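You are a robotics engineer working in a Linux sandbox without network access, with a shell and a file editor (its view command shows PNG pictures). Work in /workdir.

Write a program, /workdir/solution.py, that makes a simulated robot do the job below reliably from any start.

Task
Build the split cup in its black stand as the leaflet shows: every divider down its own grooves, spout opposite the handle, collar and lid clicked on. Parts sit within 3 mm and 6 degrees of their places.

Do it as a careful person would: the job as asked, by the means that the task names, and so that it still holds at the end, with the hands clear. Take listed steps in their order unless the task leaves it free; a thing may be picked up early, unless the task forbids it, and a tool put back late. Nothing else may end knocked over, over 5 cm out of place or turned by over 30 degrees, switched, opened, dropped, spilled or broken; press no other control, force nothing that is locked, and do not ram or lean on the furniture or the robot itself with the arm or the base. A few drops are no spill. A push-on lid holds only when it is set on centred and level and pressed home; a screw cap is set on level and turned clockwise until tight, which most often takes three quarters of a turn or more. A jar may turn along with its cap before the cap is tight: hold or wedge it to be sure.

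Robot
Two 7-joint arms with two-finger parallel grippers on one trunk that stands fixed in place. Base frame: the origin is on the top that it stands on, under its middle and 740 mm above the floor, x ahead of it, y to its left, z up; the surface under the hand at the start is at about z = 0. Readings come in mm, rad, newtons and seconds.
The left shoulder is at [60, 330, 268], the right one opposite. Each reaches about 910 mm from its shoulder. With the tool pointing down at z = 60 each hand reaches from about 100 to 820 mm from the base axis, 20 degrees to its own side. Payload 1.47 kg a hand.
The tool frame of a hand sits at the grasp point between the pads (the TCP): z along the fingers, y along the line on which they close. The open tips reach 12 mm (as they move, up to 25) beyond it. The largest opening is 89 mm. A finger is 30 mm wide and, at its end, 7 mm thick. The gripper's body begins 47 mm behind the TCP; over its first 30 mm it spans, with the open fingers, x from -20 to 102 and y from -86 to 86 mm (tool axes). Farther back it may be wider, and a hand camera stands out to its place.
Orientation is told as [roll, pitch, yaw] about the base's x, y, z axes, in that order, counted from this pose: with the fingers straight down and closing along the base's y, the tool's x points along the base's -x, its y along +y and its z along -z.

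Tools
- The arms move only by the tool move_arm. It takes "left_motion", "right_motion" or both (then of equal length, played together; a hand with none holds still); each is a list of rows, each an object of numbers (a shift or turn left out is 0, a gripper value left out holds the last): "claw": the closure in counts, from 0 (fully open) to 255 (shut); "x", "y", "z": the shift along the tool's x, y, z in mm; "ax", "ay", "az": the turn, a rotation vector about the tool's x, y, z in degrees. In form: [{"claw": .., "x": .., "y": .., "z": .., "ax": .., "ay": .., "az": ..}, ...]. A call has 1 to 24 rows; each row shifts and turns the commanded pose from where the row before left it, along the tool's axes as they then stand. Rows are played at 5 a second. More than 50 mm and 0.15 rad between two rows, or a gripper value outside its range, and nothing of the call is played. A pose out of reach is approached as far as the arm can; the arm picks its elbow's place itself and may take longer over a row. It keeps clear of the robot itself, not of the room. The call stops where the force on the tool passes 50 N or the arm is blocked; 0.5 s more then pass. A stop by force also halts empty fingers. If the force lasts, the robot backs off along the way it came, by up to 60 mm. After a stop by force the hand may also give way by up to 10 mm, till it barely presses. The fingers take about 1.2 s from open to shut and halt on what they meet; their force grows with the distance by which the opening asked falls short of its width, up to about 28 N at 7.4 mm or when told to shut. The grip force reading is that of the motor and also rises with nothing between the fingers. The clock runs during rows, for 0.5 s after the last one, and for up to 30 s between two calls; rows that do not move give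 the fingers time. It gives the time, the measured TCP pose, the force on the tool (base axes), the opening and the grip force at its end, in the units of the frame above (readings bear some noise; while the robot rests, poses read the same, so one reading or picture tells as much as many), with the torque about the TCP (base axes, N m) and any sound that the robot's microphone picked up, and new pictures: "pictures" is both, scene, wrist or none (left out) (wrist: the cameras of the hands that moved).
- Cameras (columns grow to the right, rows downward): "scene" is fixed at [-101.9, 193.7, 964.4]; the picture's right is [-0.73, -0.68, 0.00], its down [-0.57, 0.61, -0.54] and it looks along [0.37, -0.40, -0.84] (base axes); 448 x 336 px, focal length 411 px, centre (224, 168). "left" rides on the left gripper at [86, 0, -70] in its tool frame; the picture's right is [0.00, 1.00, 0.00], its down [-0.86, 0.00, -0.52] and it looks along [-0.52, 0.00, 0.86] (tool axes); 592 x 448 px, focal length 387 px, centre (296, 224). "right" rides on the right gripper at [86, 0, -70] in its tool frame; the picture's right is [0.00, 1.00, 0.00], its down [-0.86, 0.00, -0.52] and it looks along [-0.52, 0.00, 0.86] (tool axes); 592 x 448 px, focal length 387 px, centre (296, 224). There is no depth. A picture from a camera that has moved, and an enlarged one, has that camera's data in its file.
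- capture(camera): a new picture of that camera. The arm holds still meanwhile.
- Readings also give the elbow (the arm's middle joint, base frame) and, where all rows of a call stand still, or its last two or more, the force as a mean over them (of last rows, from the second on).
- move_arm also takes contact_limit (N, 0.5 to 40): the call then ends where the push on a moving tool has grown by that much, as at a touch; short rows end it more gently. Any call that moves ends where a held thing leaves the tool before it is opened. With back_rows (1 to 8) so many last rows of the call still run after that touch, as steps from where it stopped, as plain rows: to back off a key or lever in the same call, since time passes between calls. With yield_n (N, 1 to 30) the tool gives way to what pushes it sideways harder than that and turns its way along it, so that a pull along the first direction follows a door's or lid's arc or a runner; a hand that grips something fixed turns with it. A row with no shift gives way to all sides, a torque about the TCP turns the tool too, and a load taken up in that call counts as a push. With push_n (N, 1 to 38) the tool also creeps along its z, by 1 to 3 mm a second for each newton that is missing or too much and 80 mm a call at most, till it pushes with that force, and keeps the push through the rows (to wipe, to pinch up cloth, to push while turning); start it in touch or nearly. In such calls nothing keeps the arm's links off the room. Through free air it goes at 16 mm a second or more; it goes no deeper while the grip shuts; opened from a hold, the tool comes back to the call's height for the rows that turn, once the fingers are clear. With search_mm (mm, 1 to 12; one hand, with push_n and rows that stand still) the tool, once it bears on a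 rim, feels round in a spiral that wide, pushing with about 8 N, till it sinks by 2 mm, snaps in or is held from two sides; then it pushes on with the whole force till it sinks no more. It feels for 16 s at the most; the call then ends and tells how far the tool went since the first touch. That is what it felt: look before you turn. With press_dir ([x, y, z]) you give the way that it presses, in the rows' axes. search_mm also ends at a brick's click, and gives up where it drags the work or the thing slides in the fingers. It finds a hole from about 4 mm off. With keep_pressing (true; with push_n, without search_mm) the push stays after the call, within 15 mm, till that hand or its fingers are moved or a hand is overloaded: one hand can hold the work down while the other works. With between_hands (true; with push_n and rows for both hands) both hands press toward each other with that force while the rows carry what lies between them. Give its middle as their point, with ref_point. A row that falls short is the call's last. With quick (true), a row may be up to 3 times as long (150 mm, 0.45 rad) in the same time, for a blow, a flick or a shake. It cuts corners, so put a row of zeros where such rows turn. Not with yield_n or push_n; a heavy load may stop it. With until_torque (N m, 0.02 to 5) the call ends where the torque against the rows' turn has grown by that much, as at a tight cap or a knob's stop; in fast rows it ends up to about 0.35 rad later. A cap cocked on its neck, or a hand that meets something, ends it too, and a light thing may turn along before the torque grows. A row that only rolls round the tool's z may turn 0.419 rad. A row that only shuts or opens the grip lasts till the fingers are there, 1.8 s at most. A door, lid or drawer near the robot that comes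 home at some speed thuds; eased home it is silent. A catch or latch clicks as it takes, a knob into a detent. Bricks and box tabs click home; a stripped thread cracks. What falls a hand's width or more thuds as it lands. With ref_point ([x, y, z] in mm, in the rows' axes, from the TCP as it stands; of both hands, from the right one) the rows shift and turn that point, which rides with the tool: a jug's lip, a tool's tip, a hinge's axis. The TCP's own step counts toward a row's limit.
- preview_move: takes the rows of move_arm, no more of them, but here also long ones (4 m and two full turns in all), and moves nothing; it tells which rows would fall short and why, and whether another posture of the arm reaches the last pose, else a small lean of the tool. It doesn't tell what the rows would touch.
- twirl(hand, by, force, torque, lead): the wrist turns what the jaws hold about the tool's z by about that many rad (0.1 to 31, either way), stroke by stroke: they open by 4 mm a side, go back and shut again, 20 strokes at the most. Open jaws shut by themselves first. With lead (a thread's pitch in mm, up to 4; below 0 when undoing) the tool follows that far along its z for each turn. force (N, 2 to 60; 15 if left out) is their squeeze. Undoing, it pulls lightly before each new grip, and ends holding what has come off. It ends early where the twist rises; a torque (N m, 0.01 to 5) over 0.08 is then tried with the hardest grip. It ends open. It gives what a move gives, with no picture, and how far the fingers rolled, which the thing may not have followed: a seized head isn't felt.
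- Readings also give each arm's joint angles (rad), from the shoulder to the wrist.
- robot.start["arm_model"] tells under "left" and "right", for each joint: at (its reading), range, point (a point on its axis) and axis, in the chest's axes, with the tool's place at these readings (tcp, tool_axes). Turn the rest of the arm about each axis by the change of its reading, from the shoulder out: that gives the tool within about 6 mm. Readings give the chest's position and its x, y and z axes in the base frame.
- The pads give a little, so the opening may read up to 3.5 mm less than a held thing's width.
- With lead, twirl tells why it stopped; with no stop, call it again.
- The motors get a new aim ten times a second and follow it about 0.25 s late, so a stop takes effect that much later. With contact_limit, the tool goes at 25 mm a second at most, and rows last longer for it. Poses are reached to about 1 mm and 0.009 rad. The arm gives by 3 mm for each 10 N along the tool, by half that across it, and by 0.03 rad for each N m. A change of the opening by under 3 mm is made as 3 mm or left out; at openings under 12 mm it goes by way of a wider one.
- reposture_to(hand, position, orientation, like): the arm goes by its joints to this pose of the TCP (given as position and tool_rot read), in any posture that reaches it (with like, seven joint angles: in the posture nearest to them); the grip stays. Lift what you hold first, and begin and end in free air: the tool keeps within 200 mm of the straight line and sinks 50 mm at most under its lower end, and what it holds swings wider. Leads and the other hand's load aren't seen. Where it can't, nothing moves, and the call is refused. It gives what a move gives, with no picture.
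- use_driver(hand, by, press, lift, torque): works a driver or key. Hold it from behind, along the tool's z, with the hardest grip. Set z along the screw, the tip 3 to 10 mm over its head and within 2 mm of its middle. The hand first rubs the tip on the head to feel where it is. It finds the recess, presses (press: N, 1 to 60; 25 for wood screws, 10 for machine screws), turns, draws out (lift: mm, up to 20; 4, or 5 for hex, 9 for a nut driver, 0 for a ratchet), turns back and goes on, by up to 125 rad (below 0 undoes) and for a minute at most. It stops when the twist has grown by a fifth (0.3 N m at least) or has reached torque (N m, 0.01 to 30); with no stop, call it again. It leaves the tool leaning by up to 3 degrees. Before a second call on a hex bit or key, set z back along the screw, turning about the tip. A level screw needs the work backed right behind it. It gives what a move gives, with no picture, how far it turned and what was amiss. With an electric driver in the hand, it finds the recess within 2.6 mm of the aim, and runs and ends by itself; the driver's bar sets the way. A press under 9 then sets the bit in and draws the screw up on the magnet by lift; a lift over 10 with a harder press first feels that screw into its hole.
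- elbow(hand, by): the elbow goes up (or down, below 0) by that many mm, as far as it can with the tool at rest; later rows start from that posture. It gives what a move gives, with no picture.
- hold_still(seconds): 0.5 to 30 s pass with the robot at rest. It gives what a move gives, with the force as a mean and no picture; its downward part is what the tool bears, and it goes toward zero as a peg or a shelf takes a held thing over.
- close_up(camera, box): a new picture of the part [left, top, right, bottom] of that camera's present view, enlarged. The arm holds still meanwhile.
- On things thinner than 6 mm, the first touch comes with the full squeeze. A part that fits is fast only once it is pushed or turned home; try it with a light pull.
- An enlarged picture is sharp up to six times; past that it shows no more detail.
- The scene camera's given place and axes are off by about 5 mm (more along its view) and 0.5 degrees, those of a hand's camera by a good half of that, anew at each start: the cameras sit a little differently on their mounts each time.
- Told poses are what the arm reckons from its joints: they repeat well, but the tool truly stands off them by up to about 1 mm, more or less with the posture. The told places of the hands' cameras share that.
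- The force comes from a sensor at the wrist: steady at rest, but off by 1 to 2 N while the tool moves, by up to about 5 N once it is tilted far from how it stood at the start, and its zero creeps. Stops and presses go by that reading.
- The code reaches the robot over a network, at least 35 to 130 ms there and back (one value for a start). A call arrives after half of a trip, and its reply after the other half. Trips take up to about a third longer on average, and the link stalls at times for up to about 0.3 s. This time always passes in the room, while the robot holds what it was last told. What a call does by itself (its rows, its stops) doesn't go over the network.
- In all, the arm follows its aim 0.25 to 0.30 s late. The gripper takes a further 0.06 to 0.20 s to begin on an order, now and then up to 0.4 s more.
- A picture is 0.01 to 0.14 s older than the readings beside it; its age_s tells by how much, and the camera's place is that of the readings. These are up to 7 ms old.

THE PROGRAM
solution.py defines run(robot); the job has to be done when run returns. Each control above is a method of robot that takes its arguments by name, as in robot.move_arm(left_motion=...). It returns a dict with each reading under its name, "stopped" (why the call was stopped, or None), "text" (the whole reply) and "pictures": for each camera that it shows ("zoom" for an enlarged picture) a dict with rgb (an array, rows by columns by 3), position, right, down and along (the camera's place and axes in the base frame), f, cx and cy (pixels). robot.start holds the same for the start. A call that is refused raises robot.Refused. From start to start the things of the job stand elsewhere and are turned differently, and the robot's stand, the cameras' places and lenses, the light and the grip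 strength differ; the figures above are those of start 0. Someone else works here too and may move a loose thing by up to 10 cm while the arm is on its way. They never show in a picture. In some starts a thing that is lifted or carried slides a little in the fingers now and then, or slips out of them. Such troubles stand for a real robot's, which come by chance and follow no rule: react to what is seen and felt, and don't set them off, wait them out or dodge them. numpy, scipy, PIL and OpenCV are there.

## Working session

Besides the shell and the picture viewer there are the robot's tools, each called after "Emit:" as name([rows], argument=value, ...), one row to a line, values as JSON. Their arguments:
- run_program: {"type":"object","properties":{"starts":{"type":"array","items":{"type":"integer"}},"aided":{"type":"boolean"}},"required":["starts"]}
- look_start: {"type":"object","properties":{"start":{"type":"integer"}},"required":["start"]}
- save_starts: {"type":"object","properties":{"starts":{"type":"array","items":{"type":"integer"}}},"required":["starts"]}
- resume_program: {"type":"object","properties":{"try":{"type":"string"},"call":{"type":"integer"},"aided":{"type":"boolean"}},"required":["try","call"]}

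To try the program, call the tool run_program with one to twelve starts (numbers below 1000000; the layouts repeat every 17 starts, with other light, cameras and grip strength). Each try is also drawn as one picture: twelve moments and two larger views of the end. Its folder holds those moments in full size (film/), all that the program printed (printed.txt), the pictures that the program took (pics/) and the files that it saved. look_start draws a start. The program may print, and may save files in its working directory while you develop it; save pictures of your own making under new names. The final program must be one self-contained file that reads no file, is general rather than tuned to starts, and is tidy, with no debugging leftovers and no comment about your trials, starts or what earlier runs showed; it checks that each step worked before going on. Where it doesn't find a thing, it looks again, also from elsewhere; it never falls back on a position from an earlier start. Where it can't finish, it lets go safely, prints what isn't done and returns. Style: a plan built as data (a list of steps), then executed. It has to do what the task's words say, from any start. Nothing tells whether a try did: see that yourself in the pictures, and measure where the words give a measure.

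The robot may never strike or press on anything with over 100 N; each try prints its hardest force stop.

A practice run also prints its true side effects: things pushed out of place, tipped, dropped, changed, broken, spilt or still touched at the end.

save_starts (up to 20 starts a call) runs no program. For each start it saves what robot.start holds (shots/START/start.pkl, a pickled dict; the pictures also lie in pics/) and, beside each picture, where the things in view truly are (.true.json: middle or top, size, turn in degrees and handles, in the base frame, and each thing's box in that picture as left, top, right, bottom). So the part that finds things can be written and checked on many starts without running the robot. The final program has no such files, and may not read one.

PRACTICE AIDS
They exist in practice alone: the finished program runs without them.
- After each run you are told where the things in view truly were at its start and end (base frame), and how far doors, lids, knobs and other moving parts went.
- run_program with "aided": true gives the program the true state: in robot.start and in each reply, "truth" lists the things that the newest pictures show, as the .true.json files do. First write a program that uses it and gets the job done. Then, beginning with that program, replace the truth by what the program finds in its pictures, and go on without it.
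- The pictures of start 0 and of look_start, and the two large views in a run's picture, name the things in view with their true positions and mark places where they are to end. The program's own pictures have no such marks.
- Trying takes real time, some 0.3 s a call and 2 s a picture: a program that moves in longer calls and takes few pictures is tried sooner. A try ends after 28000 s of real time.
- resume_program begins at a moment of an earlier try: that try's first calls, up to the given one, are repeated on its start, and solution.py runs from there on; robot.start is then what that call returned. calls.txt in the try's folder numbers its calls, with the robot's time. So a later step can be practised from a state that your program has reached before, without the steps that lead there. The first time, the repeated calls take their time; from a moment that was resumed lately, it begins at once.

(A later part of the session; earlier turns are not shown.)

```bash
cd /workdir; cat src/a_geom.py src/b_shape.py src/c_parts.py
```

```text
"""Builds the split cup in its stand with two arms, guided by the hand cameras and the wrist forces.

Lengths are in mm, angles in degrees unless a name says otherwise, poses are 4 x 4 matrices in the base frame.
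"""
import contextlib
import copy
import itertools
import math
from collections import Counter
from dataclasses import dataclass, field
from functools import cached_property, lru_cache

import cv2
import numpy as np
from scipy.spatial.distance import cdist
from scipy.spatial.transform import Rotation

X, Y, Z = np.eye(3)


# ---------------------------------------------------------------- poses

def frame(rotation=np.eye(3), place=(0, 0, 0)):
    pose = np.eye(4)
    pose[:3, :3], pose[:3, 3] = rotation, place
    return pose


def shift(x=0.0, y=0.0, z=0.0):
    return frame(place=(x, y, z))


def turn(axis, degrees):
    return frame(cv2.Rodrigues(np.asarray(axis, float) * math.radians(degrees))[0])


def inverse(pose):
    return frame(pose[:3, :3].T, -pose[:3, :3].T @ pose[:3, 3])


def carry(pose, points):
    return np.asarray(points, float) @ pose[:3, :3].T + pose[:3, 3]


def offset(step):
    """The pose made of a shift and a rotation vector."""
    return frame(cv2.Rodrigues(np.radians(step[3:]))[0], step[:3])


def difference(start, end):
    """Shift and rotation vector that lead from start to end, in the axes of start."""
    step = inverse(start) @ end
    return np.r_[step[:3, 3], Rotation.from_matrix(step[:3, :3]).as_rotvec(degrees=True)]


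def norm(vectors):
    return np.linalg.norm(vectors, axis=-1)


def unit(vectors):
    vectors = np.asarray(vectors, float)
    return vectors / (norm(vectors)[..., None] + 1e-12)


def dot(a, b):
    return np.sum(a * b, axis=-1)


def spoke(degrees):
    return turn(Z, degrees)[:3, 0]


def heading(vector):
    return math.degrees(math.atan2(vector[1], vector[0]))


def angle_between(a, b):
    return math.degrees(math.acos(np.clip(unit(a) @ unit(b), -1, 1)))


def lean(a, b):
    """The shortest turn that takes direction a to direction b."""
    return turn(unit(np.cross(a, b)), angle_between(a, b))


# ---------------------------------------------------------------- shapes

class Shape:
    """A rigid thing as sampled edges, to be found in pictures, and as solids, which hide what lies behind."""

    def __init__(self, spacing=2.5):
        self.spacing = spacing
        self.edges = np.zeros((0, 13))      # place, direction, normals of both faces, rounding
        self.barrels = np.zeros((0, 2))     # radius and height of points on round walls
        self.blocks = np.zeros((0, 10, 4))   # convex solids as planes
        self.tubes = []

    def add_edges(self, places, *rest):
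        columns = [places] + [np.broadcast_to(r, (len(places), np.shape(r)[-1])) for r in rest]
        self.edges = np.vstack([self.edges, np.hstack(columns)])

    def shares(self, length):
        count = int(length / self.spacing + 1.013)
        return (np.arange(count)[:, None] + 0.5) / count

    def line(self, a, b, face, other, rounding):
        inward = (face + other) / (1 + face @ other) * rounding
        along = unit(b - a)
        a, b = a + along * rounding, b - along * rounding
        self.add_edges(a + self.shares(norm(b - a)) * (b - a) - inward, along, face, other, [rounding])

    def prism(self, axis, span, corners, rounding=0.0):
        """A convex outline, given in the two other axes in their order, drawn out along one axis."""
        way = np.eye(3)[axis]
        flat = np.insert(np.array(corners, float), axis, 0, axis=1)
        following = np.roll(flat, -1, axis=0)
        sides = unit(np.cross(following - flat, way))
        sides *= np.sign(dot(sides, flat - flat.mean(axis=0)))[:, None]
        low, high = sorted(span)
        for a, b, side, before in zip(flat, following, sides, np.roll(sides, 1, axis=0)):
            self.line(a + way * low, b + way * low, side, -way, rounding)
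            self.line(a + way * high, b + way * high, side, way, rounding)
            self.line(a + way * low, a + way * high, side, before, rounding)
        planes = np.vstack([np.c_[sides, dot(sides, flat)], np.r_[way, high], np.r_[-way, -low]])
        planes[:, 3] -= 0.3 * rounding
        self.blocks = np.vstack([self.blocks, np.resize(planes, (1, 10, 4))])
        return self

    def box(self, xs, ys, zs, rounding=0.0):
        return self.prism(2, zs, [(xs[0], ys[0]), (xs[1], ys[0]), (xs[1], ys[1]), (xs[0], ys[1])], rounding)

    def lathe(self, profile, reach=180.0):
        """Circles at the corners of a (radius, height) path that has the material on its left."""
        profile = np.array(profile, float)
        faces = unit(np.diff(profile, axis=0))[:, ::-1] * [1, -1]
        for (radius, height), face, other in zip(profile[1:], faces, faces[1:]):
            angles = np.radians(reach) * (2 * self.shares(2 * math.radians(reach) * radius) - 1)
            out = np.cos(angles) * X + np.sin(angles) * Y
            self.add_edges(out * radius + Z * height, np.cross(Z, out),
                           out * face[0] + Z * face[1], out * other[0] + Z * other[1], [0.0])
        return self

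    def tube(self, inner, outer, low, high):
        self.tubes.append((inner, outer, low, high))
        heights = low + self.shares(high - low) * (high - low)
        self.barrels = np.vstack([self.barrels, np.c_[np.full(len(heights), outer), heights]])
        return self

    def join(self, other, pose):
        """Takes in another shape; if that has round walls, they must share this one's axis."""
        rotation, place = pose[:3, :3], pose[:3, 3]
        places, *ways, rounding = np.split(other.edges, [3, 6, 9, 12], axis=1)
        self.add_edges(carry(pose, places), *(way @ rotation.T for way in ways), rounding)
        normals = other.blocks[..., :3] @ rotation.T
        self.blocks = np.vstack([self.blocks, np.dstack([normals, other.blocks[..., 3] + normals @ place])])
        for inner, outer, low, high in other.tubes:
            self.tube(inner, outer, low + place[2], high + place[2])

    @cached_property
    def skin(self):
        """Points a few mm apart on all edges and rims."""
        around = np.array([spoke(angle) for angle in range(0, 360, 8)])
        rims = [around * outer + Z * height for _, outer, *heights in self.tubes for height in heights]
        points = np.vstack([self.edges[:, :3] + self.edges[:, 3:6] * self.edges[:, 12:], *rims])
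        return points[np.unique(np.floor(points / 5), axis=0, return_index=True)[1]]

    def gaps(self, points):
        """How far at least each point is from the solids; negative inside."""
        heights = self.blocks[..., :3] @ points.T - self.blocks[..., 3:]
        gaps = heights.max(axis=1).min(axis=0, initial=np.inf)
        radius, height = norm(points[:, :2]), points[:, 2]
        for inner, outer, low, high in self.tubes:
            gaps = np.minimum(gaps, np.max([inner - radius, radius - outer, low - height, height - high], axis=0))
        return gaps

    def outline(self, eye):
        """Points, directions and outward normals of the edges that face the eye, and which are contours."""
        place, along, face, other = np.split(self.edges[:, :12], 4, axis=1)
        rounding = self.edges[:, 12]
        sight = unit(eye - place)
        first, second = dot(face, sight), dot(other, sight)
        contour = first * second < 0
        crease = (np.minimum(first, second) > 0.12) & (rounding < 0.8)
        outward = unit(face + other)
        across = unit(np.cross(along, sight))
        outward[contour] = (across * np.sign(dot(across, outward))[:, None])[contour]
        found = [np.c_[place + outward * rounding[:, None], along, outward, contour][contour | crease]]
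        radius, height = self.barrels[self.barrels[:, 0] < 0.95 * norm(eye[:2])].T
        for side in (-1, 1):
            angles = math.atan2(eye[1], eye[0]) + side * np.arccos(radius / norm(eye[:2]))
            out = np.c_[np.cos(angles), np.sin(angles), 0 * angles]
            found.append(np.c_[out[:, :2] * radius[:, None], height, 0 * out + Z, out, np.ones(len(out))])
        found = np.vstack(found)
        return found[:, :3], found[:, 3:6], found[:, 6:9], found[:, 9] > 0

    def hides(self, points, eye):
        """Which of the points have this shape between them and the eye."""
        rays = eye - points
        hidden = np.zeros(len(points), bool)
        with np.errstate(divide='ignore', invalid='ignore'):
            for planes in self.blocks:
                rate = planes[:, :3] @ rays.T + 1e-12
                meet = (planes[:, 3:] - planes[:, :3] @ points.T) / rate
                enter = np.where(rate < 0, meet, 0).max(axis=0, initial=0)
                hidden |= enter < np.where(rate > 0, meet, 1).min(axis=0, initial=1)
            a, b = dot(rays[:, :2], rays[:, :2]) + 1e-12, dot(points[:, :2], rays[:, :2])
            c = dot(points[:, :2], points[:, :2])
            for inner, outer, low, high in self.tubes:
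                levels = (np.array([[low], [high]]) - points[:, 2]) / (rays[:, 2] + 1e-12)
                wide, narrow = (np.sqrt(b * b - a * (c - r * r)) for r in (outer, inner))
                enter = np.maximum(np.maximum(levels.min(axis=0), (-b - wide) / a), 0)
                leave = np.minimum(np.minimum(levels.max(axis=0), (-b + wide) / a), 1)
                hidden |= (enter < leave) & ~((enter >= (-b - narrow) / a) & (leave <= (-b + narrow) / a))
        return hidden


# ---------------------------------------------------------------- the parts
# A part's origin is under its middle and its axes are those of the built cup: x points to the handle.

SIDES = (-1, 1)
BOARD = 9
GROOVE_PITCH = 12.5
RIB_TIPS = (39.75, 35.7, 26.7)
LEAFLET_SLOPE = unit([0.5, 0, 0.866])


def stand_shape():
    profile = [(68, 0), (70, 2), (70, 10), (68, 12), (56, 12), (56, 22), (51.75, 22), (49.5, 12), (0, 12)]
    return Shape(4).lathe(profile).tube(0, 70, 2, 10).tube(51.75, 56, 12, 22)


def cup_shape(ribs=True):
    shape = Shape(2.5 if ribs else 4)
    shape.lathe([(48, 0), (49, 1), (49, 79), (48, 80), (46, 80), (46, 4), (0, 4)])
    shape.tube(46, 49, 0, 79).tube(0, 49, 0, 4)
    for (k, tip), side, end, face in itertools.product(enumerate(RIB_TIPS), SIDES, SIDES, SIDES):
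        groove = side * (k + 0.5) * GROOVE_PITCH
        wall = math.sqrt(46.3 ** 2 - (abs(groove + 3 * face) - 1.25) ** 2)
        if ribs:
            section = [(1.75, 4), (4.25, 4), (4.25, 79), (3.35, 79), (1.75, 75)]
            shape.prism(0, (end * tip, end * wall), [(groove + face * y, z) for y, z in section])
        else:
            corner = np.array([end * tip, groove + 4.25 * face, 79])
            shape.line(corner, corner + X * end * (wall - tip), Z, Y * face, 0)
            shape.line(corner, corner - Z * 75, -X * end, Y * face, 0)
    shape.box((47, 50.1), (-10.5, 10.5), (15, 64))
    for side in SIDES:
        shape.box((50.1, 57.1), (side * 7.5, side * 10.5), (15, 64), 0.4)
        shape.box((54.1, 57.1), (side * 3.5, side * 7.5), (15, 64), 0.4)
    return shape.prism(1, (-52, -47.5), [(-7.5, 60), (7.5, 60), (7.5, 74.2), (4.1, 78.7), (-4.1, 78.7), (-7.5, 74.2)])


def divider_shape(half):
    corners = [(2 - half, 0), (half - 2, 0), (half, 3), (half, 75), (-half, 75), (-half, 3)]
    return Shape(2).prism(1, (-1.55, 1.55), corners)


def handle_shape():
    shape = Shape(2).box((-23, -20.15), (-7, 7), (0, 50), 0.4).box((-20.15, -14), (-3, 3), (0, 50), 0.4)
    for xs, zs in (((-15.6, 23.15), (0, 7)), ((-15.6, 23.15), (41, 50)), ((13.1, 23.15), (0, 50))):
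        shape.box(xs, (-7, 7), zs, 3.2)
    return shape


def collar_shape():
    shape = Shape().lathe([(50, 0), (52.35, 0), (52.35, 1)]).lathe([(47, 10), (45, 10), (45, 7)])
    shape.lathe([(52.35, 0), (52.35, 27.9), (51.4, 29), (47, 29), (47, 0)], reach=158)
    shape.tube(47, 52.35, 0, 27.9).tube(45, 52.35, 7, 10).box((-88, -49), (-19, 19), (7, 9.5), 0.4)
    for side in SIDES:
        shape.box((-88, -47), (side * 16.05, side * 18.95), (9.5, 28.95), 0.4)
        for xs in ((-77.6, -75.1), (-71.1, -68.6)):
            shape.box(xs, (side * 12.5, side * 16.5), (9, 27), 0.4)
    return shape


def comb_shape():
    shape = Shape(1.5).box((-1.5, 1.5), (-15.4, 15.4), (11, 34), 0.4)
    for y in np.linspace(-15.4, 12.2, 6):
        shape.box((-1.5, 1.5), (y, y + 3.2), (0, 12), 0.4)
    return shape


def lid_shape():
    shape = Shape(3).lathe([(0, 0), (45.7, 0), (46.7, 1.5), (46.7, 6), (52.4, 6), (52.4, 9.4), (0, 9.4)])
    shape.lathe([(8, 22.5), (10.8, 22.5), (10.8, 31.9), (0, 31.9)])
    return shape.tube(0, 46.7, 1.5, 6).tube(0, 52.4, 6, 9.4).tube(0, 10.8, 22.5, 31.9)


def leaflet_shape():
    """The lowest row of panels; the origin is under the middle of the sheet's foot, x points to its back."""
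    shape = Shape(8)
    up, front = LEAFLET_SLOPE, np.cross(LEAFLET_SLOPE, Y)
    for y in (-210, -203, -68, 68, 203, 210):
        shape.line(Y * y, Y * y + up * 110, front, -front + 0.1 * Y, 0)
    for height in (0, 8, 94):
        shape.line(up * height - Y * 210, up * height + Y * 210, front, -front + 0.1 * up, 0)
    return shape


def tip_reach(opening):
    """How far the fingertips stand beyond the TCP; they swing on 55 mm links."""
    return math.sqrt(55 ** 2 - (opening / 2 - 9) ** 2) - 30.5


def finger_shape(opening):
    shape = Shape(1.5)
    layers = ((0.15, 1.3, 14.7, -0.2, 2.7), (1.3, 6.15, 17.3, -0.8, 3.3), (6.15, 13.3, 9, -8, 5.5))
    for side, (inner, outer, half, end, corner) in itertools.product(SIDES, layers):
        end += tip_reach(opening)
        rim = [(half, end - 48), (half, end - 0.83 * corner),
               (half - 0.29 * corner, end - 0.29 * corner), (half - 0.83 * corner, end)]
        shape.prism(1, side * (opening / 2 + np.array([inner, outer])), rim + [(-x, z) for x, z in rim[::-1]])
    shape.edges = shape.edges[shape.edges[:, 2] > tip_reach(opening) - 38]
    return shape


@lru_cache
def hand_shape(opening, camera=True):
    """Fingers, links, housing and camera in the tool frame."""
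    shape, tip, half = Shape(8), tip_reach(opening), opening / 2
    fingers = finger_shape(opening)
    shape.edges, shape.blocks = fingers.edges, fingers.blocks
    for side in SIDES:
        links = [(half, tip - 42), (half + 18, tip - 42), (46 + 0.9 * half, -47), (46 + 0.9 * half, -80), (0, -80)]
        shape.prism(0, (-17, 17), [(side * y, z) for y, z in links])
    shape.prism(1, (-52, 52), [(-20, -47), (20, -47), (38, -100), (38, -150), (-38, -150), (-38, -100)])
    if camera:
        shape.prism(1, (-24, 24), [(60, -68), (92, -47), (104, -47), (118, -80), (70, -150), (30, -150)])
    return shape


def holder_shape(xs, ys, height):
    """The wooden cheeks between which a plate stands."""
    return Shape(6).box((-xs, xs), (-ys, ys), (0, height))


def easel_shape():
    return Shape(12).prism(1, (-215, 215), [(-5, 0), (148, 270), (200, 270), (200, 0)])


def room_shape():
    """The table's top and the window behind it."""
    return Shape(5000).box((-2000, 2000), (-2000, 2000), (-500, 0)).box((740, 2000), (-2000, 2000), (0, 2000))


@dataclass(eq=False)
class Kind:
    """What the program knows about one sort of part."""
    name: str
    colour: str
    shape: Shape
    rests: list                                     # the turns in which it usually lies
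    period: float                                   # it looks the same after this turn about z; 0 if round
    lookalikes: list = field(default_factory=list)  # poses in which it looks nearly the same
    count: int = 1
    sketch: Shape = None                            # a lighter shape for searching
    holder: Shape = None                            # what it stands in when it is upright on the table

    def __post_init__(self):
        self.sketch = self.sketch or self.shape
        points = self.shape.edges[:, :3]
        self.middle = (points.min(axis=0) + points.max(axis=0)) / 2
        self.radius = norm(points - self.middle).max()
        self.stowed = copy.copy(self.shape)
        if self.holder:
            self.stowed.blocks = np.vstack([self.shape.blocks, self.holder.blocks])

    def in_holder(self, pose):
        return self.holder is not None and pose[2, 2] > 0.95 and pose[2, 3] < 25


UPRIGHT = [np.eye(4)]
HALF_TURN = turn(Z, 180)
STAND = Kind('stand', 'black', stand_shape(), UPRIGHT, 0)
CUP = Kind('cup', 'white', cup_shape(), UPRIGHT, 360, [turn(Z, yaw) for yaw in (-7, 7, -16, 16, 180)],
           sketch=cup_shape(False))
PINK, YELLOW, ORANGE = DIVIDERS = [
    Kind(f'{colour} divider', colour, divider_shape(half), UPRIGHT + [turn(X, 90)], 180, count=2,
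         holder=holder_shape(24, 9, 19))
    for colour, half in (('pink', 44.55), ('yellow', 40.55), ('orange', 31.55))]
HANDLE = Kind('handle', 'black', handle_shape(), UPRIGHT + [turn(X, 90)], 360, [shift(z=50) @ turn(X, 180)])
COLLAR = Kind('collar', 'teal', collar_shape(), UPRIGHT, 360)
COMB = Kind('comb', 'purple', comb_shape(), UPRIGHT + [turn(Y, 90)], 180, holder=holder_shape(9, 17, 13))
LID = Kind('lid', 'white', lid_shape(), UPRIGHT, 0)
LEAFLET = Kind('leaflet', 'white', leaflet_shape(), UPRIGHT, 360)
KINDS = [STAND, CUP, *DIVIDERS, COLLAR, LID, COMB, HANDLE]
```

```bash
cd /workdir; cat src/f_grasp.py src/g_arm.py
```

```text
# ---------------------------------------------------------------- ways to hold the parts

FULL_OPENING = 88.8
SWINGS = (0, -20, 20, -35, 35)


@dataclass(eq=False)
class Grasp:
    pose: np.ndarray        # of the tool in the part's frame
    width: float
    cost: float = 0
    shallow: bool = False   # the part is so thin that the fingertips have to feel for what it lies on

    @property
    def opening(self):
        return min(self.width + (10 if self.shallow else 20), FULL_OPENING)

    @property
    def release(self):
        return min(self.width + 12, FULL_OPENING)


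def pinches(point, approach, closing, depth, width, swings=SWINGS, cost=0):
    """Grasps in which the fingertips pass a point on the part's edge by some depth, the camera on either side."""
    grasps = []
    for swing, flip in itertools.product(swings, SIDES):
        axes = np.c_[np.cross(flip * closing, approach), flip * closing, approach]
        reach = (depth - 14 * abs(math.sin(math.radians(swing)))) / math.cos(math.radians(swing))
        pose = frame(axes, point) @ turn(Y, swing) @ shift(z=reach - tip_reach(width))
        grasps.append(Grasp(pose, width, cost + abs(swing), depth < 4))
    return grasps


def wall_pinches(radius, height, angles, depth, width, approach=-Z):
    return [grasp for angle in angles
            for grasp in pinches(spoke(angle) * radius + Z * height, approach, spoke(angle), depth, width)]


def side_pinches(radius, height, depth, width):
    """Grasps of a round part by its top and bottom."""
    return [grasp for angle in range(0, 360, 30)
            for grasp in pinches(spoke(angle) * radius + Z * height, -spoke(angle), Z, depth, width)]


def plate_grasps(face, half, height, depth):
    """By the faces at one of the edges or, for a plate that lies flat, from edge to edge."""
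    along, low = np.cross(face, Z), Z * max(2, height - 45)
    grasps = pinches(Z * height, -Z, face, depth, 3) + pinches(0 * Z, Z, face, depth, 3)
    for side in SIDES:
        grasps += pinches(Z * height + side * 0.4 * half * along, -Z, face, depth, 3, cost=30)
        grasps += pinches(low + side * half * along, -side * along, face, depth, 3)
        if 2 * half < FULL_OPENING - 6:
            grasps += pinches(low + 1.5 * side * face, -side * face, along, 2, 2 * half, SWINGS[:3], 20)
        for end in SIDES:
            point = Z * height / 2 + end * (half - 14) * along + 1.5 * side * face
            grasps += pinches(point, -side * face, Z, 2, height, SWINGS[:3], 30)
    return grasps


def handle_grasps():
    grasps = pinches((6, 0, 50), -Z, Y, 20, 14) + pinches((6, 0, 0), Z, Y, 20, 14)
    grasps += pinches((23, 0, 34), -X, Y, 16, 14, cost=30) + pinches((-23, 0, 10), X, Y, 22, 14)
    grasps += pinches((23, 0, 10), -X, Y, 18, 14, cost=40) + pinches((0, 0, 50), -Z, X, 11, 46)
    for side in SIDES:
        grasps += pinches((0, 7 * side, 9), -side * Y, X, 11, 46)
        grasps += pinches((-14, 7 * side, 25), -side * Y, Z, 11, 50)
    return grasps


GRASPS = {
    CUP: wall_pinches(46, 80, [90], 24, 6) + wall_pinches(47.5, 80, [-90], 24, 9) + side_pinches(49, 40, 18, 80),
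    HANDLE: handle_grasps(),
    COLLAR: wall_pinches(48.6, 29, range(-90, 91, 45), 16, 7.3) + wall_pinches(47.6, 0, range(-45, 91, 45), 16, 9.5, Z),
    COMB: plate_grasps(X, 15.4, 34, 11.5),
    LID: wall_pinches(0, 32, range(0, 180, 30), 18, 22) + side_pinches(52.4, 4.7, 20, 9.4),
    **{kind: plate_grasps(Y, kind.shape.edges[:, 0].max(), 75, 13) for kind in DIVIDERS},
}
# ---------------------------------------------------------------- one arm

DOWN = turn(Y, 180)


class Trouble(Exception):
    """Something did not go as planned."""


class Chain:
    """An arm's joints, worked out for many postures at once. Joint angles are in rad."""

    def __init__(self, model, chest):
        self.rest = np.array(model['at'])
        self.low, self.high = np.array(model['range']).T + [[0.06], [-0.06]]
        self.pivots = carry(chest, model['point'])
        self.axes = unit(np.array(model['axis']) @ chest[:3, :3].T)
        self.tool = chest @ frame(Rotation.from_matrix(np.transpose(model['tool_axes'])).as_matrix(), model['tcp'])

    def forward(self, joints):
        """The tool's poses, and a point on each joint's axis with that axis."""
        moved = np.tile(np.eye(4), (len(joints), 1, 1))
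        turned, shifted = moved[:, :3, :3], moved[:, :3, 3]
        pivots, axes = np.empty((2, len(joints), 7, 3))
        for k, (pivot, axis) in enumerate(zip(self.pivots, self.axes)):
            pivots[:, k], axes[:, k] = turned @ pivot + shifted, turned @ axis
            turned[:] = turned @ Rotation.from_rotvec(np.outer(joints[:, k] - self.rest[k], axis)).as_matrix()
            shifted[:] = pivots[:, k] - turned @ pivot
        return moved @ self.tool, pivots, axes

    def solve(self, poses):
        """Postures with the elbow up for the poses, and which of the poses they reach."""
        poses = np.reshape(poses, (-1, 4, 4))
        wrists = poses[:, :3, 3] - 247 * poses[:, :3, 2] - self.pivots[0]
        joints = np.tile([0, -0.2, 0, 2.2, 0, 1.14, 0], (len(poses), 1))
        joints[:, 0] = np.sign(self.axes[0, 2]) * np.arctan2(wrists[:, 1], wrists[:, 0])
        tools, _, axes = self.forward(joints)
        have, want = tools[:, :3, 1], poses[:, :3, 1]
        joints[:, 6] = np.arctan2(dot(np.cross(have, want), axes[:, 6]), dot(have, want))
        return self.converge(poses, joints, 20)

    def converge(self, poses, joints, tidy_rounds=0):
        """Works from postures toward poses; during so many first rounds the elbow is drawn upright."""
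        for count in range(26):
            tools, pivots, axes = self.forward(joints)
            twist = Rotation.from_matrix(poses[:, :3, :3] @ tools[:, :3, :3].swapaxes(1, 2)).as_rotvec()
            miss = np.c_[(poses - tools)[:, :3, 3] / 300, twist][..., None]
            rates = np.concatenate([np.cross(axes, tools[:, None, :3, 3] - pivots) / 300, axes], axis=2)
            effect = rates.swapaxes(1, 2)
            step = (-joints * [0, 0, 0.5, 0, 0.15, 0, 0] * (count < tidy_rounds))[..., None]
            step = (step + rates @ np.linalg.solve(effect @ rates + 1e-3 * np.eye(6), miss - effect @ step))[..., 0]
            joints = joints + step / np.maximum(1, 2 * np.abs(step).max(axis=1, keepdims=True))
            joints[:, :6] = np.clip(joints[:, :6], self.low[:6], self.high[:6])
        joints[:, 6] = (joints[:, 6] + math.pi) % math.tau - math.pi
        return joints, (norm(miss[..., 0]) < 2e-3) & (np.abs(joints[:, 6]) < self.high[6] - 0.1)


class Stance:
    """An arm in a posture: balls that cover its links, and the bodies of its hand and of what that holds."""
    RADII = np.array([75] * 8 + [65, 70, 70, 60, 55, 55, 55, 60, 50, 45, 55])
    FOOT = 9    # so many of the balls make up the column and the upper arm

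    def __init__(self, arm, joints, opening, load=None, grip=None):
        (self.tool,), (pivots,), (axes,) = arm.chain.forward(np.array([joints]))
        shoulder, elbow, wrist = pivots[[1, 3, 5]]
        upper, sides = np.linspace(shoulder, elbow, 4), np.array(SIDES)[:, None]
        self.balls = np.vstack([
            np.linspace(shoulder * [1, 1, 0], shoulder, 5)[:4], shoulder + 42 * sides * axes[1],
            upper[1] + 35 * sides * axes[1], upper[2], elbow + 35 * sides * axes[3],
            np.linspace(elbow, wrist, 6)[1:], carry(self.tool, np.outer((-235, -175, -130), Z))])
        self.load, self.bodies = load, [Body(hand_shape(round(opening)), self.tool)]
        if load:
            self.bodies.append(Body(load.shape, self.tool @ inverse(grip.pose)))


class Arm:
    """One arm with its gripper and camera. It knows what it holds (load), and how (grip)."""

    def __init__(self, robot, side):
        start = robot.start
        self.robot, self.side, self.other = robot, side, None
        self.chain = Chain(start['arm_model'][side], frame(np.transpose(start['chest axes']), start['chest position']))
        self.foot = self.chain.pivots[0] * [1, 1, 0]
        self.outward = np.sign(self.foot[1])
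        self.load = self.grip = None
        self.clicked = False
        self.read(start)
        self.aim = self.pose
        self.lens = View(start['pictures'][side], np.eye(4))
        self.mount = inverse(self.pose) @ told_pose(start['pictures'][side])
        self.park_pose = self.aloft(70, 410, 330)
        self.parked = Stance(self, self.chain.solve(self.park_pose)[0][0], FULL_OPENING)
        waypoints, reached = self.chain.solve([self.aloft(bearing, *place) for bearing in range(30, -91, -30)
                                               for place in ((280, 300), (400, 450), (600, 350))])
        self.waypoints = waypoints[reached]

    def aloft(self, bearing, radius, height):
        return shift(*self.foot) @ turn(Z, bearing * self.outward) @ shift(x=radius, z=height) @ HALF_TURN @ DOWN

    def read(self, reply):
        side = self.side
        self.pose = frame(Rotation.from_euler('xyz', reply[f'{side}_tool_rot']).as_matrix()) @ DOWN
        self.pose[:3, 3] = reply[f'{side}_position']
        self.joints, self.force = np.array(reply[f'{side}_joint angles']), np.array(reply[f'{side}_force'])
        self.opening = reply[f'{side}_width']
        self.clicked |= any(sound in str(reply.get('heard')) for sound in ('snap', 'click'))
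        if self.load:
            self.load.pose = self.pose @ inverse(self.grip.pose)
            self.load.lost = self.opening < 0.4 * self.grip.width

    def send(self, control, **arguments):
        """Makes a call that moves the arm, and tells whether it ran to its end."""
        reply = control(**arguments)
        self.read(reply)
        self.other.read(reply)
        return not reply['stopped'] and not any('out of reach' in name for name in reply)

    def mind_loads(self):
        for arm in (self, self.other):
            if arm.load and arm.load.lost:
                name, arm.load = arm.load.kind.name, None
                raise Trouble(f'the {name} slipped out of the fingers')

    def note_grip(self):
        """Takes the load's pose, as just seen, for how it is held."""
        self.grip.pose = inverse(self.load.pose) @ self.pose

    def stance(self, joints=None):
        return Stance(self, self.joints if joints is None else joints, self.opening, self.load, self.grip)

    @property
    def gripper(self):
        """What the hand's own camera has before it."""
        return Body(hand_shape(round(self.opening), False), self.pose)

    def is_at(self, pose):
        return norm(difference(self.aim, pose)) < 1

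    def strain(self, place):
        """How unhandy a place is for this arm: far off, or close to its column."""
        distance = norm((place - self.foot)[:2])
        return distance + 8 * max(0, 220 - distance)

    def play(self, rows, **options):
        return self.send(self.robot.move_arm, **{f'{self.side}_motion': rows}, **options)

    def move(self, goal, pace=30.0, **options):
        """Goes straight to a pose at so many mm a row; tells whether it got there."""
        start, way = self.aim, difference(self.aim, goal)
        count = int(np.clip(math.ceil(max(norm(way[:3]) / pace, norm(way[3:]) / 6)), 1, 24))
        poses = [start @ offset(way * k / count) for k in range(count + 1)]
        names = 'x', 'y', 'z', 'ax', 'ay', 'az'
        there = self.play([dict(zip(names, difference(a, b).tolist())) for a, b in zip(poses, poses[1:])], **options)
        gone = difference(start, self.pose)[:3] @ way[:3] / (way[:3] @ way[:3] + 1e-9)
        self.aim = goal if there else start @ offset(way * np.clip(gone, 0, 1))
        if norm(difference(self.aim, self.pose)) > 6:
            self.aim = self.pose
        self.mind_loads()
        return there

    def jump(self, joints):
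        """Goes to a posture, in swings of at most 1.1 rad; tells whether it got there."""
        postures = np.linspace(self.joints, joints, 2 + int(np.abs(joints - self.joints)[:6].max() / 1.1))[1:]
        for pose, posture in zip(self.chain.forward(postures)[0], postures):
            angles = Rotation.from_matrix((pose @ DOWN)[:3, :3]).as_euler('xyz')
            there = self.send(self.robot.reposture_to, hand=self.side, position=pose[:3, 3].tolist(),
                              orientation=angles.tolist(), like=posture.tolist())
            self.aim = pose if there else self.pose
            self.mind_loads()
            if not there:
                return False
        return True

    def set_opening(self, opening):
        self.play([{'claw': float(np.clip(255 * (1 - opening / FULL_OPENING), 0, 255))}])

    def let_go(self, retreat):
        self.load = None
        self.set_opening(self.grip.release)
        self.move(self.aim @ shift(z=-retreat))

    def picture(self, point=None, span=None):
        """What the camera sees; with a point, enlarged so that it shows about span mm around it."""
        if point is None:
            return self.robot.capture(camera=self.side)['pictures'][self.side]
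        local, size = carry(inverse(self.pose @ self.mount), point), self.lens.size
        half = size / 2 * np.clip(span * self.lens.focal / max(local[2], 1) / size[1], 1 / 6, 0.98)
        middle = np.clip(self.lens.project(local), half, size - half)
        box = np.r_[middle - half, middle + half].tolist()
        return self.robot.close_up(camera=self.side, box=box)['pictures']['zoom']
```

```bash
cd /workdir; cat src/h_cell.py src/i_scout.py
```

```text
# ---------------------------------------------------------------- moving about among the things

JOINT_STEPS = np.array([0.08] * 6 + [0.25])
MAST = np.vstack([(0, 0, 30), (30, 0, 100), np.linspace((-20, 0, 120), (-220, 0, 520), 8)])
MAST_RADIUS = 60
ARM_MARGIN = 25     # what the robot itself keeps between its arms


@dataclass(eq=False)
class Part:
    kind: Kind
    pose: np.ndarray
    base: 'Part' = None     # the part that it has been built into
    lost: bool = False      # the pose is only where it was seen last

    @property
    def shape(self):
        return self.kind.sketch

    @property
    def middle(self):
        return carry(self.pose, self.kind.middle)


def gaps_to(body, points):
    return body.shape.gaps(carry(inverse(body.pose), points))


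def skin_of(*bodies):
    return np.vstack([carry(body.pose, body.shape.skin) for body in bodies])


def gap_between(first, second):
    gap = gaps_to(second, skin_of(first)).min()
    return gap if gap > 40 else min(gap, gaps_to(first, skin_of(second)).min())


def hand_at(pose, opening):
    return Body(hand_shape(round(opening)), pose)


class Cell:
    """The two arms and what is known of the things around them."""

    def __init__(self, robot):
        self.arms = left, right = Arm(robot, 'left'), Arm(robot, 'right')
        left.other, right.other = right, left
        self.mishaps = Trouble, robot.Refused
        self.parts, self.holders = [], []
        self.room = Body(room_shape(), np.eye(4))
        self.leaflet = Body(Shape(5000).box((520, 740), (-900, 900), (0, 270)), np.eye(4))
        self.dice, self.variety = np.random.default_rng(0), 0

    @property
    def free_arms(self):
        return [arm for arm in self.arms if not arm.load]

    @property
    def built(self):
        return [part for part in self.parts if part.base or part.kind is STAND]

    def put(self, part, pose):
        """Notes a part's new pose; what it is built together with goes along."""
        moved = pose @ inverse(part.pose)
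        for member in self.built if part in self.built else [part]:
            member.pose, member.lost = moved @ member.pose, False

    def clearance(self, stance, other, skip=()):
        """The least gap between an arm and the things, the other arm and its own column."""
        radii, foot = Stance.RADII, Stance.FOOT
        links, link_radii = stance.balls[foot:], radii[foot:]
        fixed = np.vstack([other.balls, MAST, stance.balls[:foot]])
        gaps = [cdist(other.balls, links) - radii[:, None] - link_radii - ARM_MARGIN,
                cdist(MAST, links) - MAST_RADIUS - link_radii,
                cdist(skin_of(*stance.bodies), fixed) - np.r_[radii, [MAST_RADIUS] * len(MAST), radii[:foot]]]
        parts = [part for part in self.parts if not part.lost and part is not stance.load]
        for thing in (self.room, self.leaflet, other.bodies[0], *self.holders, *parts):
            if thing not in skip:
                gaps.append(gaps_to(thing, links) - link_radii)
                if gaps_to(thing, stance.tool[None, :3, 3])[0] < 180:
                    gaps += [gap_between(body, thing) for body in stance.bodies]
        return min(map(np.min, gaps))

    def free_between(self, arm, postures, gap):
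        other = arm.other.stance()
        return all(self.clearance(arm.stance(joints), other) > gap for a, b in zip(postures, postures[1:])
                   for joints in np.linspace(b, a, 2 + int(np.abs((b - a) / JOINT_STEPS).max()), endpoint=False))

    def route(self, arm, goal):
        """A pose over the hand, and the postures by which the arm swings from there to over a goal; or None."""
        stance, levels = arm.stance(), []
        points = carry(inverse(stance.tool), skin_of(*stance.bodies))
        tight = min(3, self.clearance(stance, arm.other.stance())) - 2
        for height in (115, 170, 240, 320):
            start, end = (shift(z=max(0, height - carry(pose, points)[:, 2].min())) @ pose for pose in (arm.aim, goal))
            (last,), (reached,) = arm.chain.solve(end)
            (first, final), kept = arm.chain.converge(np.array([start, goal]), np.array([arm.joints, last]))
            if (reached and kept.all() and self.free_between(arm, [arm.joints, first], tight)
                    and self.free_between(arm, [last, final], 0)):
                levels.append((start, first, last))
        for via, (start, first, last) in itertools.product([[], *arm.waypoints[:, None]], levels):
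            if self.free_between(arm, [first, *via, last], 10):
                return start, [*via, last]
        return None

    def travel(self, arm, goal, route=None):
        """Takes a hand up, across and down to a pose."""
        route = route or self.route(arm, goal)
        if route is None:
            raise Trouble(f'the {arm.side} arm finds no free way')
        start, postures = route
        if not ((arm.is_at(start) or arm.move(start)) and all(map(arm.jump, postures))
                and (arm.is_at(goal) or arm.move(goal, contact_limit=8))):
            raise Trouble(f'the {arm.side} arm was stopped on its way')

    def park(self, arm):
        if not arm.is_at(arm.park_pose):
            route = self.route(arm, arm.park_pose)
            if route is None:
                self.travel(arm.other, arm.other.park_pose)
            self.travel(arm, arm.park_pose, route)

    def take_view(self, arm, spot, distance, bearings, elevations=(60, 48, 72), skip=(), avoid=()):
        """Brings a camera to look at the origin of the frame spot, if it can from the first of the directions."""
        ways = list(itertools.product(enumerate(bearings), enumerate(elevations), (0, -35, 35), (1, 1.25)))
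        poses = [spot @ turn(Z, bearing) @ turn(Y, -90 - elevation) @ turn(Z, roll - 90)
                 @ shift(z=-distance * far) @ inverse(arm.mount) for (_, bearing), (_, elevation), roll, far in ways]
        postures, reached = arm.chain.solve(poses)
        costs = ([2 * k / len(bearings) + m + abs(roll) / 30 + 5 * far for (k, _), (m, _), roll, far in ways]
                 + 0.3 * norm(postures - arm.joints) + self.dice.uniform(0, self.variety, len(ways)))
        others = arm.other.stance(), *avoid
        for k in sorted(np.flatnonzero(reached), key=costs.item):
            stance = Stance(arm, postures[k], FULL_OPENING)
            if (all(self.clearance(stance, other) > 15 for other in others)
                    and self.in_sight(spot[:3, 3], (stance.tool @ arm.mount)[:3, 3], (stance, others[0]), skip)
                    and (route := self.route(arm, poses[k]))):
                with contextlib.suppress(arm.robot.Refused):
                    self.travel(arm, poses[k], route)
                    if arm.opening < 80:
                        arm.set_opening(FULL_OPENING)
                    return
        raise Trouble(f'the {arm.side} camera cannot get a view')

    def in_sight(self, point, eye, stances, skip):
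        line = np.linspace(point, eye, 30)
        parts = [part for part in self.parts if not part.lost and part not in skip and norm(part.middle - point) > 45]
        return (all((cdist(line, stance.balls) > Stance.RADII + 5).all() for stance in stances)
                and all(gaps_to(thing, line).min() > 2 for thing in (self.leaflet, *parts)))

    def look(self, arm, point=None, span=None, skip=(), slack=FIXED):
        """A view from where the hand stands; the parts to skip are those that will be fitted to it."""
        near = [Body(part.shape, part.pose) for part in self.parts
                if point is not None and not part.lost and part not in skip and norm(part.middle - point) < 170]
        blockers = arm.gripper, hand_at(arm.other.pose, arm.other.opening), self.leaflet, *near
        return View(arm.picture(point, span), arm.pose @ arm.mount, blockers, slack)
# ---------------------------------------------------------------- finding the parts on the table

def oblique_bearings(pose, usual):
    """Bearings near a usual one from which a part in this pose is seen neither from its face nor from its edge."""
    return sorted(range(0, 360, 20), key=lambda bearing: abs((bearing - heading(pose[:3, 0])) % 90 - 45)
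                  + 0.2 * abs((bearing - usual + 180) % 360 - 180))


class Scout(Cell):
    """Knows how to find things."""

    def overview(self, bearings=(45, 0, -45), radius=360):
        """Wide pictures of the whole table, each with its arm and where the gripper stood."""
        shots = []
        for arm, bearing in itertools.product(self.free_arms, bearings):
            eye = arm.aloft(bearing, radius, 560) @ turn(Z, bearing * arm.outward / 2) @ turn(Y, 25)
            with contextlib.suppress(*self.mishaps):
                self.park(arm.other)
                self.travel(arm, eye @ shift(*-arm.mount[:3, 3]))
                arm.set_opening(FULL_OPENING)
                shots.append((arm, arm.gripper, arm.picture()))
        return shots

    def views_of(self, shots):
        return [View(picture, gripper.pose @ arm.mount, [gripper, self.leaflet]) for arm, gripper, picture in shots]

    def survey(self):
        """Finds how the cameras sit on the hands, then the leaflet and the parts."""
        shots = self.overview()
        for arm, own in itertools.groupby(shots, key=lambda shot: shot[0]):
            mount, score = camera_mount([picture for _, _, picture in own], arm.mount, FULL_OPENING)
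            if score > SURE:
                arm.mount = mount
        leaflet = find_leaflet(self.views_of(shots))
        if leaflet is not None:
            self.leaflet = Body(easel_shape(), leaflet)
        views = self.views_of(shots)
        for kind in KINDS:
            for pose in itertools.islice(self.discover(kind, views), kind.count):
                self.parts.append(Part(kind, pose))

    def handiest(self, place):
        """The free arm that suits a place best; the other one makes way."""
        arm = min(self.free_arms, key=lambda arm: arm.strain(place) + self.dice.uniform(0, 100 * self.variety))
        self.park(arm.other)
        return arm

    def taken(self, kind, place, reach):
        """Whether a known part of this colour is at a place."""
        return any(part.kind.colour == kind.colour and not part.lost
                   and norm(place - part.middle) < reach * part.kind.radius for part in self.parts)

    def discover(self, kind, views, fallen=False):
        """Goes to look at what seems to be of this kind in wide views, and yields the poses that prove right."""
        rests = kind.rests + [ON_CUP @ rest for rest in kind.rests if fallen]
        seen = sorted((item for view in views for item in sightings(view, kind, rests)), key=lambda item: -item[0])
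        tried = []
        for rating, pose in seen:
            place = carry(pose, kind.middle)
            if rating < 0.2 or len(tried) > 4:
                return
            afloat = fallen and place[2] > ON_CUP[2, 3] and all(norm(place - part.middle) > 90 for part in self.built)
            if not afloat and not self.taken(kind, place, 0.6) and all(norm(place - other) > 30 for other in tried):
                tried.append(place)
                with contextlib.suppress(*self.mishaps):
                    body = self.inspect(kind, pose, fallen)
                    if body.score > SURE and not self.taken(kind, carry(body.pose, kind.middle), 0.2):
                        if kind.in_holder(body.pose):
                            self.holders.append(Body(kind.holder, body.pose))
                        yield body.pose

    def inspect(self, kind, pose, fallen):
        place = carry(pose, kind.middle)
        arm = self.handiest(place)
        self.take_view(arm, shift(*place), 300, oblique_bearings(pose, heading(place - arm.foot)))
        return recognise(self.look(arm, place, 2 * kind.radius + 50), kind, place, fallen)

    def searches(self, place):
        """Ever wider views: of a place, if one is given, then of the whole table, then of that from elsewhere."""
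        for turned in () if place is None else (0, 150):
            with contextlib.suppress(*self.mishaps):
                arm = self.handiest(place)
                bearings = heading(place - arm.foot) + turned + np.array([0, 40, -40, 80, -80])
                self.take_view(arm, shift(*place[:2]), 450, bearings, (78, 62), self.parts)
                yield [self.look(arm)]
        yield self.views_of(self.overview())
        yield self.views_of(self.overview((70, 20, -25, -70), 300))

    def locate(self, kind, place=None, fallen=False):
        for views in self.searches(place):
            for pose in self.discover(kind, views, fallen):
                return pose
        raise Trouble(f'the {kind.name} cannot be found')

    def loose_part(self, kind):
        """A part of this kind that is not built in yet; it is looked for if its place isn't known."""
        part = next((part for part in self.parts if part.kind is kind and not part.base), None)
        if part is None:
            part = Part(kind, self.locate(kind))
            self.parts.append(part)
        elif part.lost:
            self.put(part, self.locate(kind, part.middle, fallen=kind is not STAND))
        return part

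    def built_part(self, kind):
        """The stand or a part that is built into it. If they have been moved, they are looked for as a whole."""
        if len(self.built) > 1 and any(part.lost for part in self.built):
            stand = next(part for part in self.built if part.kind is STAND)
            shape, sketch = Shape(3), Shape(4)
            for part in self.built:
                shape.join(part.kind.shape, inverse(stand.pose) @ part.pose)
                sketch.join(part.kind.sketch, inverse(stand.pose) @ part.pose)
                part.lost = True
            whole = Kind('stand', 'any', shape, UPRIGHT, 360, CUP.lookalikes, sketch=sketch)
            self.put(stand, self.locate(whole, stand.middle))
        self.loose_part(STAND)
        return next(part for part in self.built if part.kind is kind)
```

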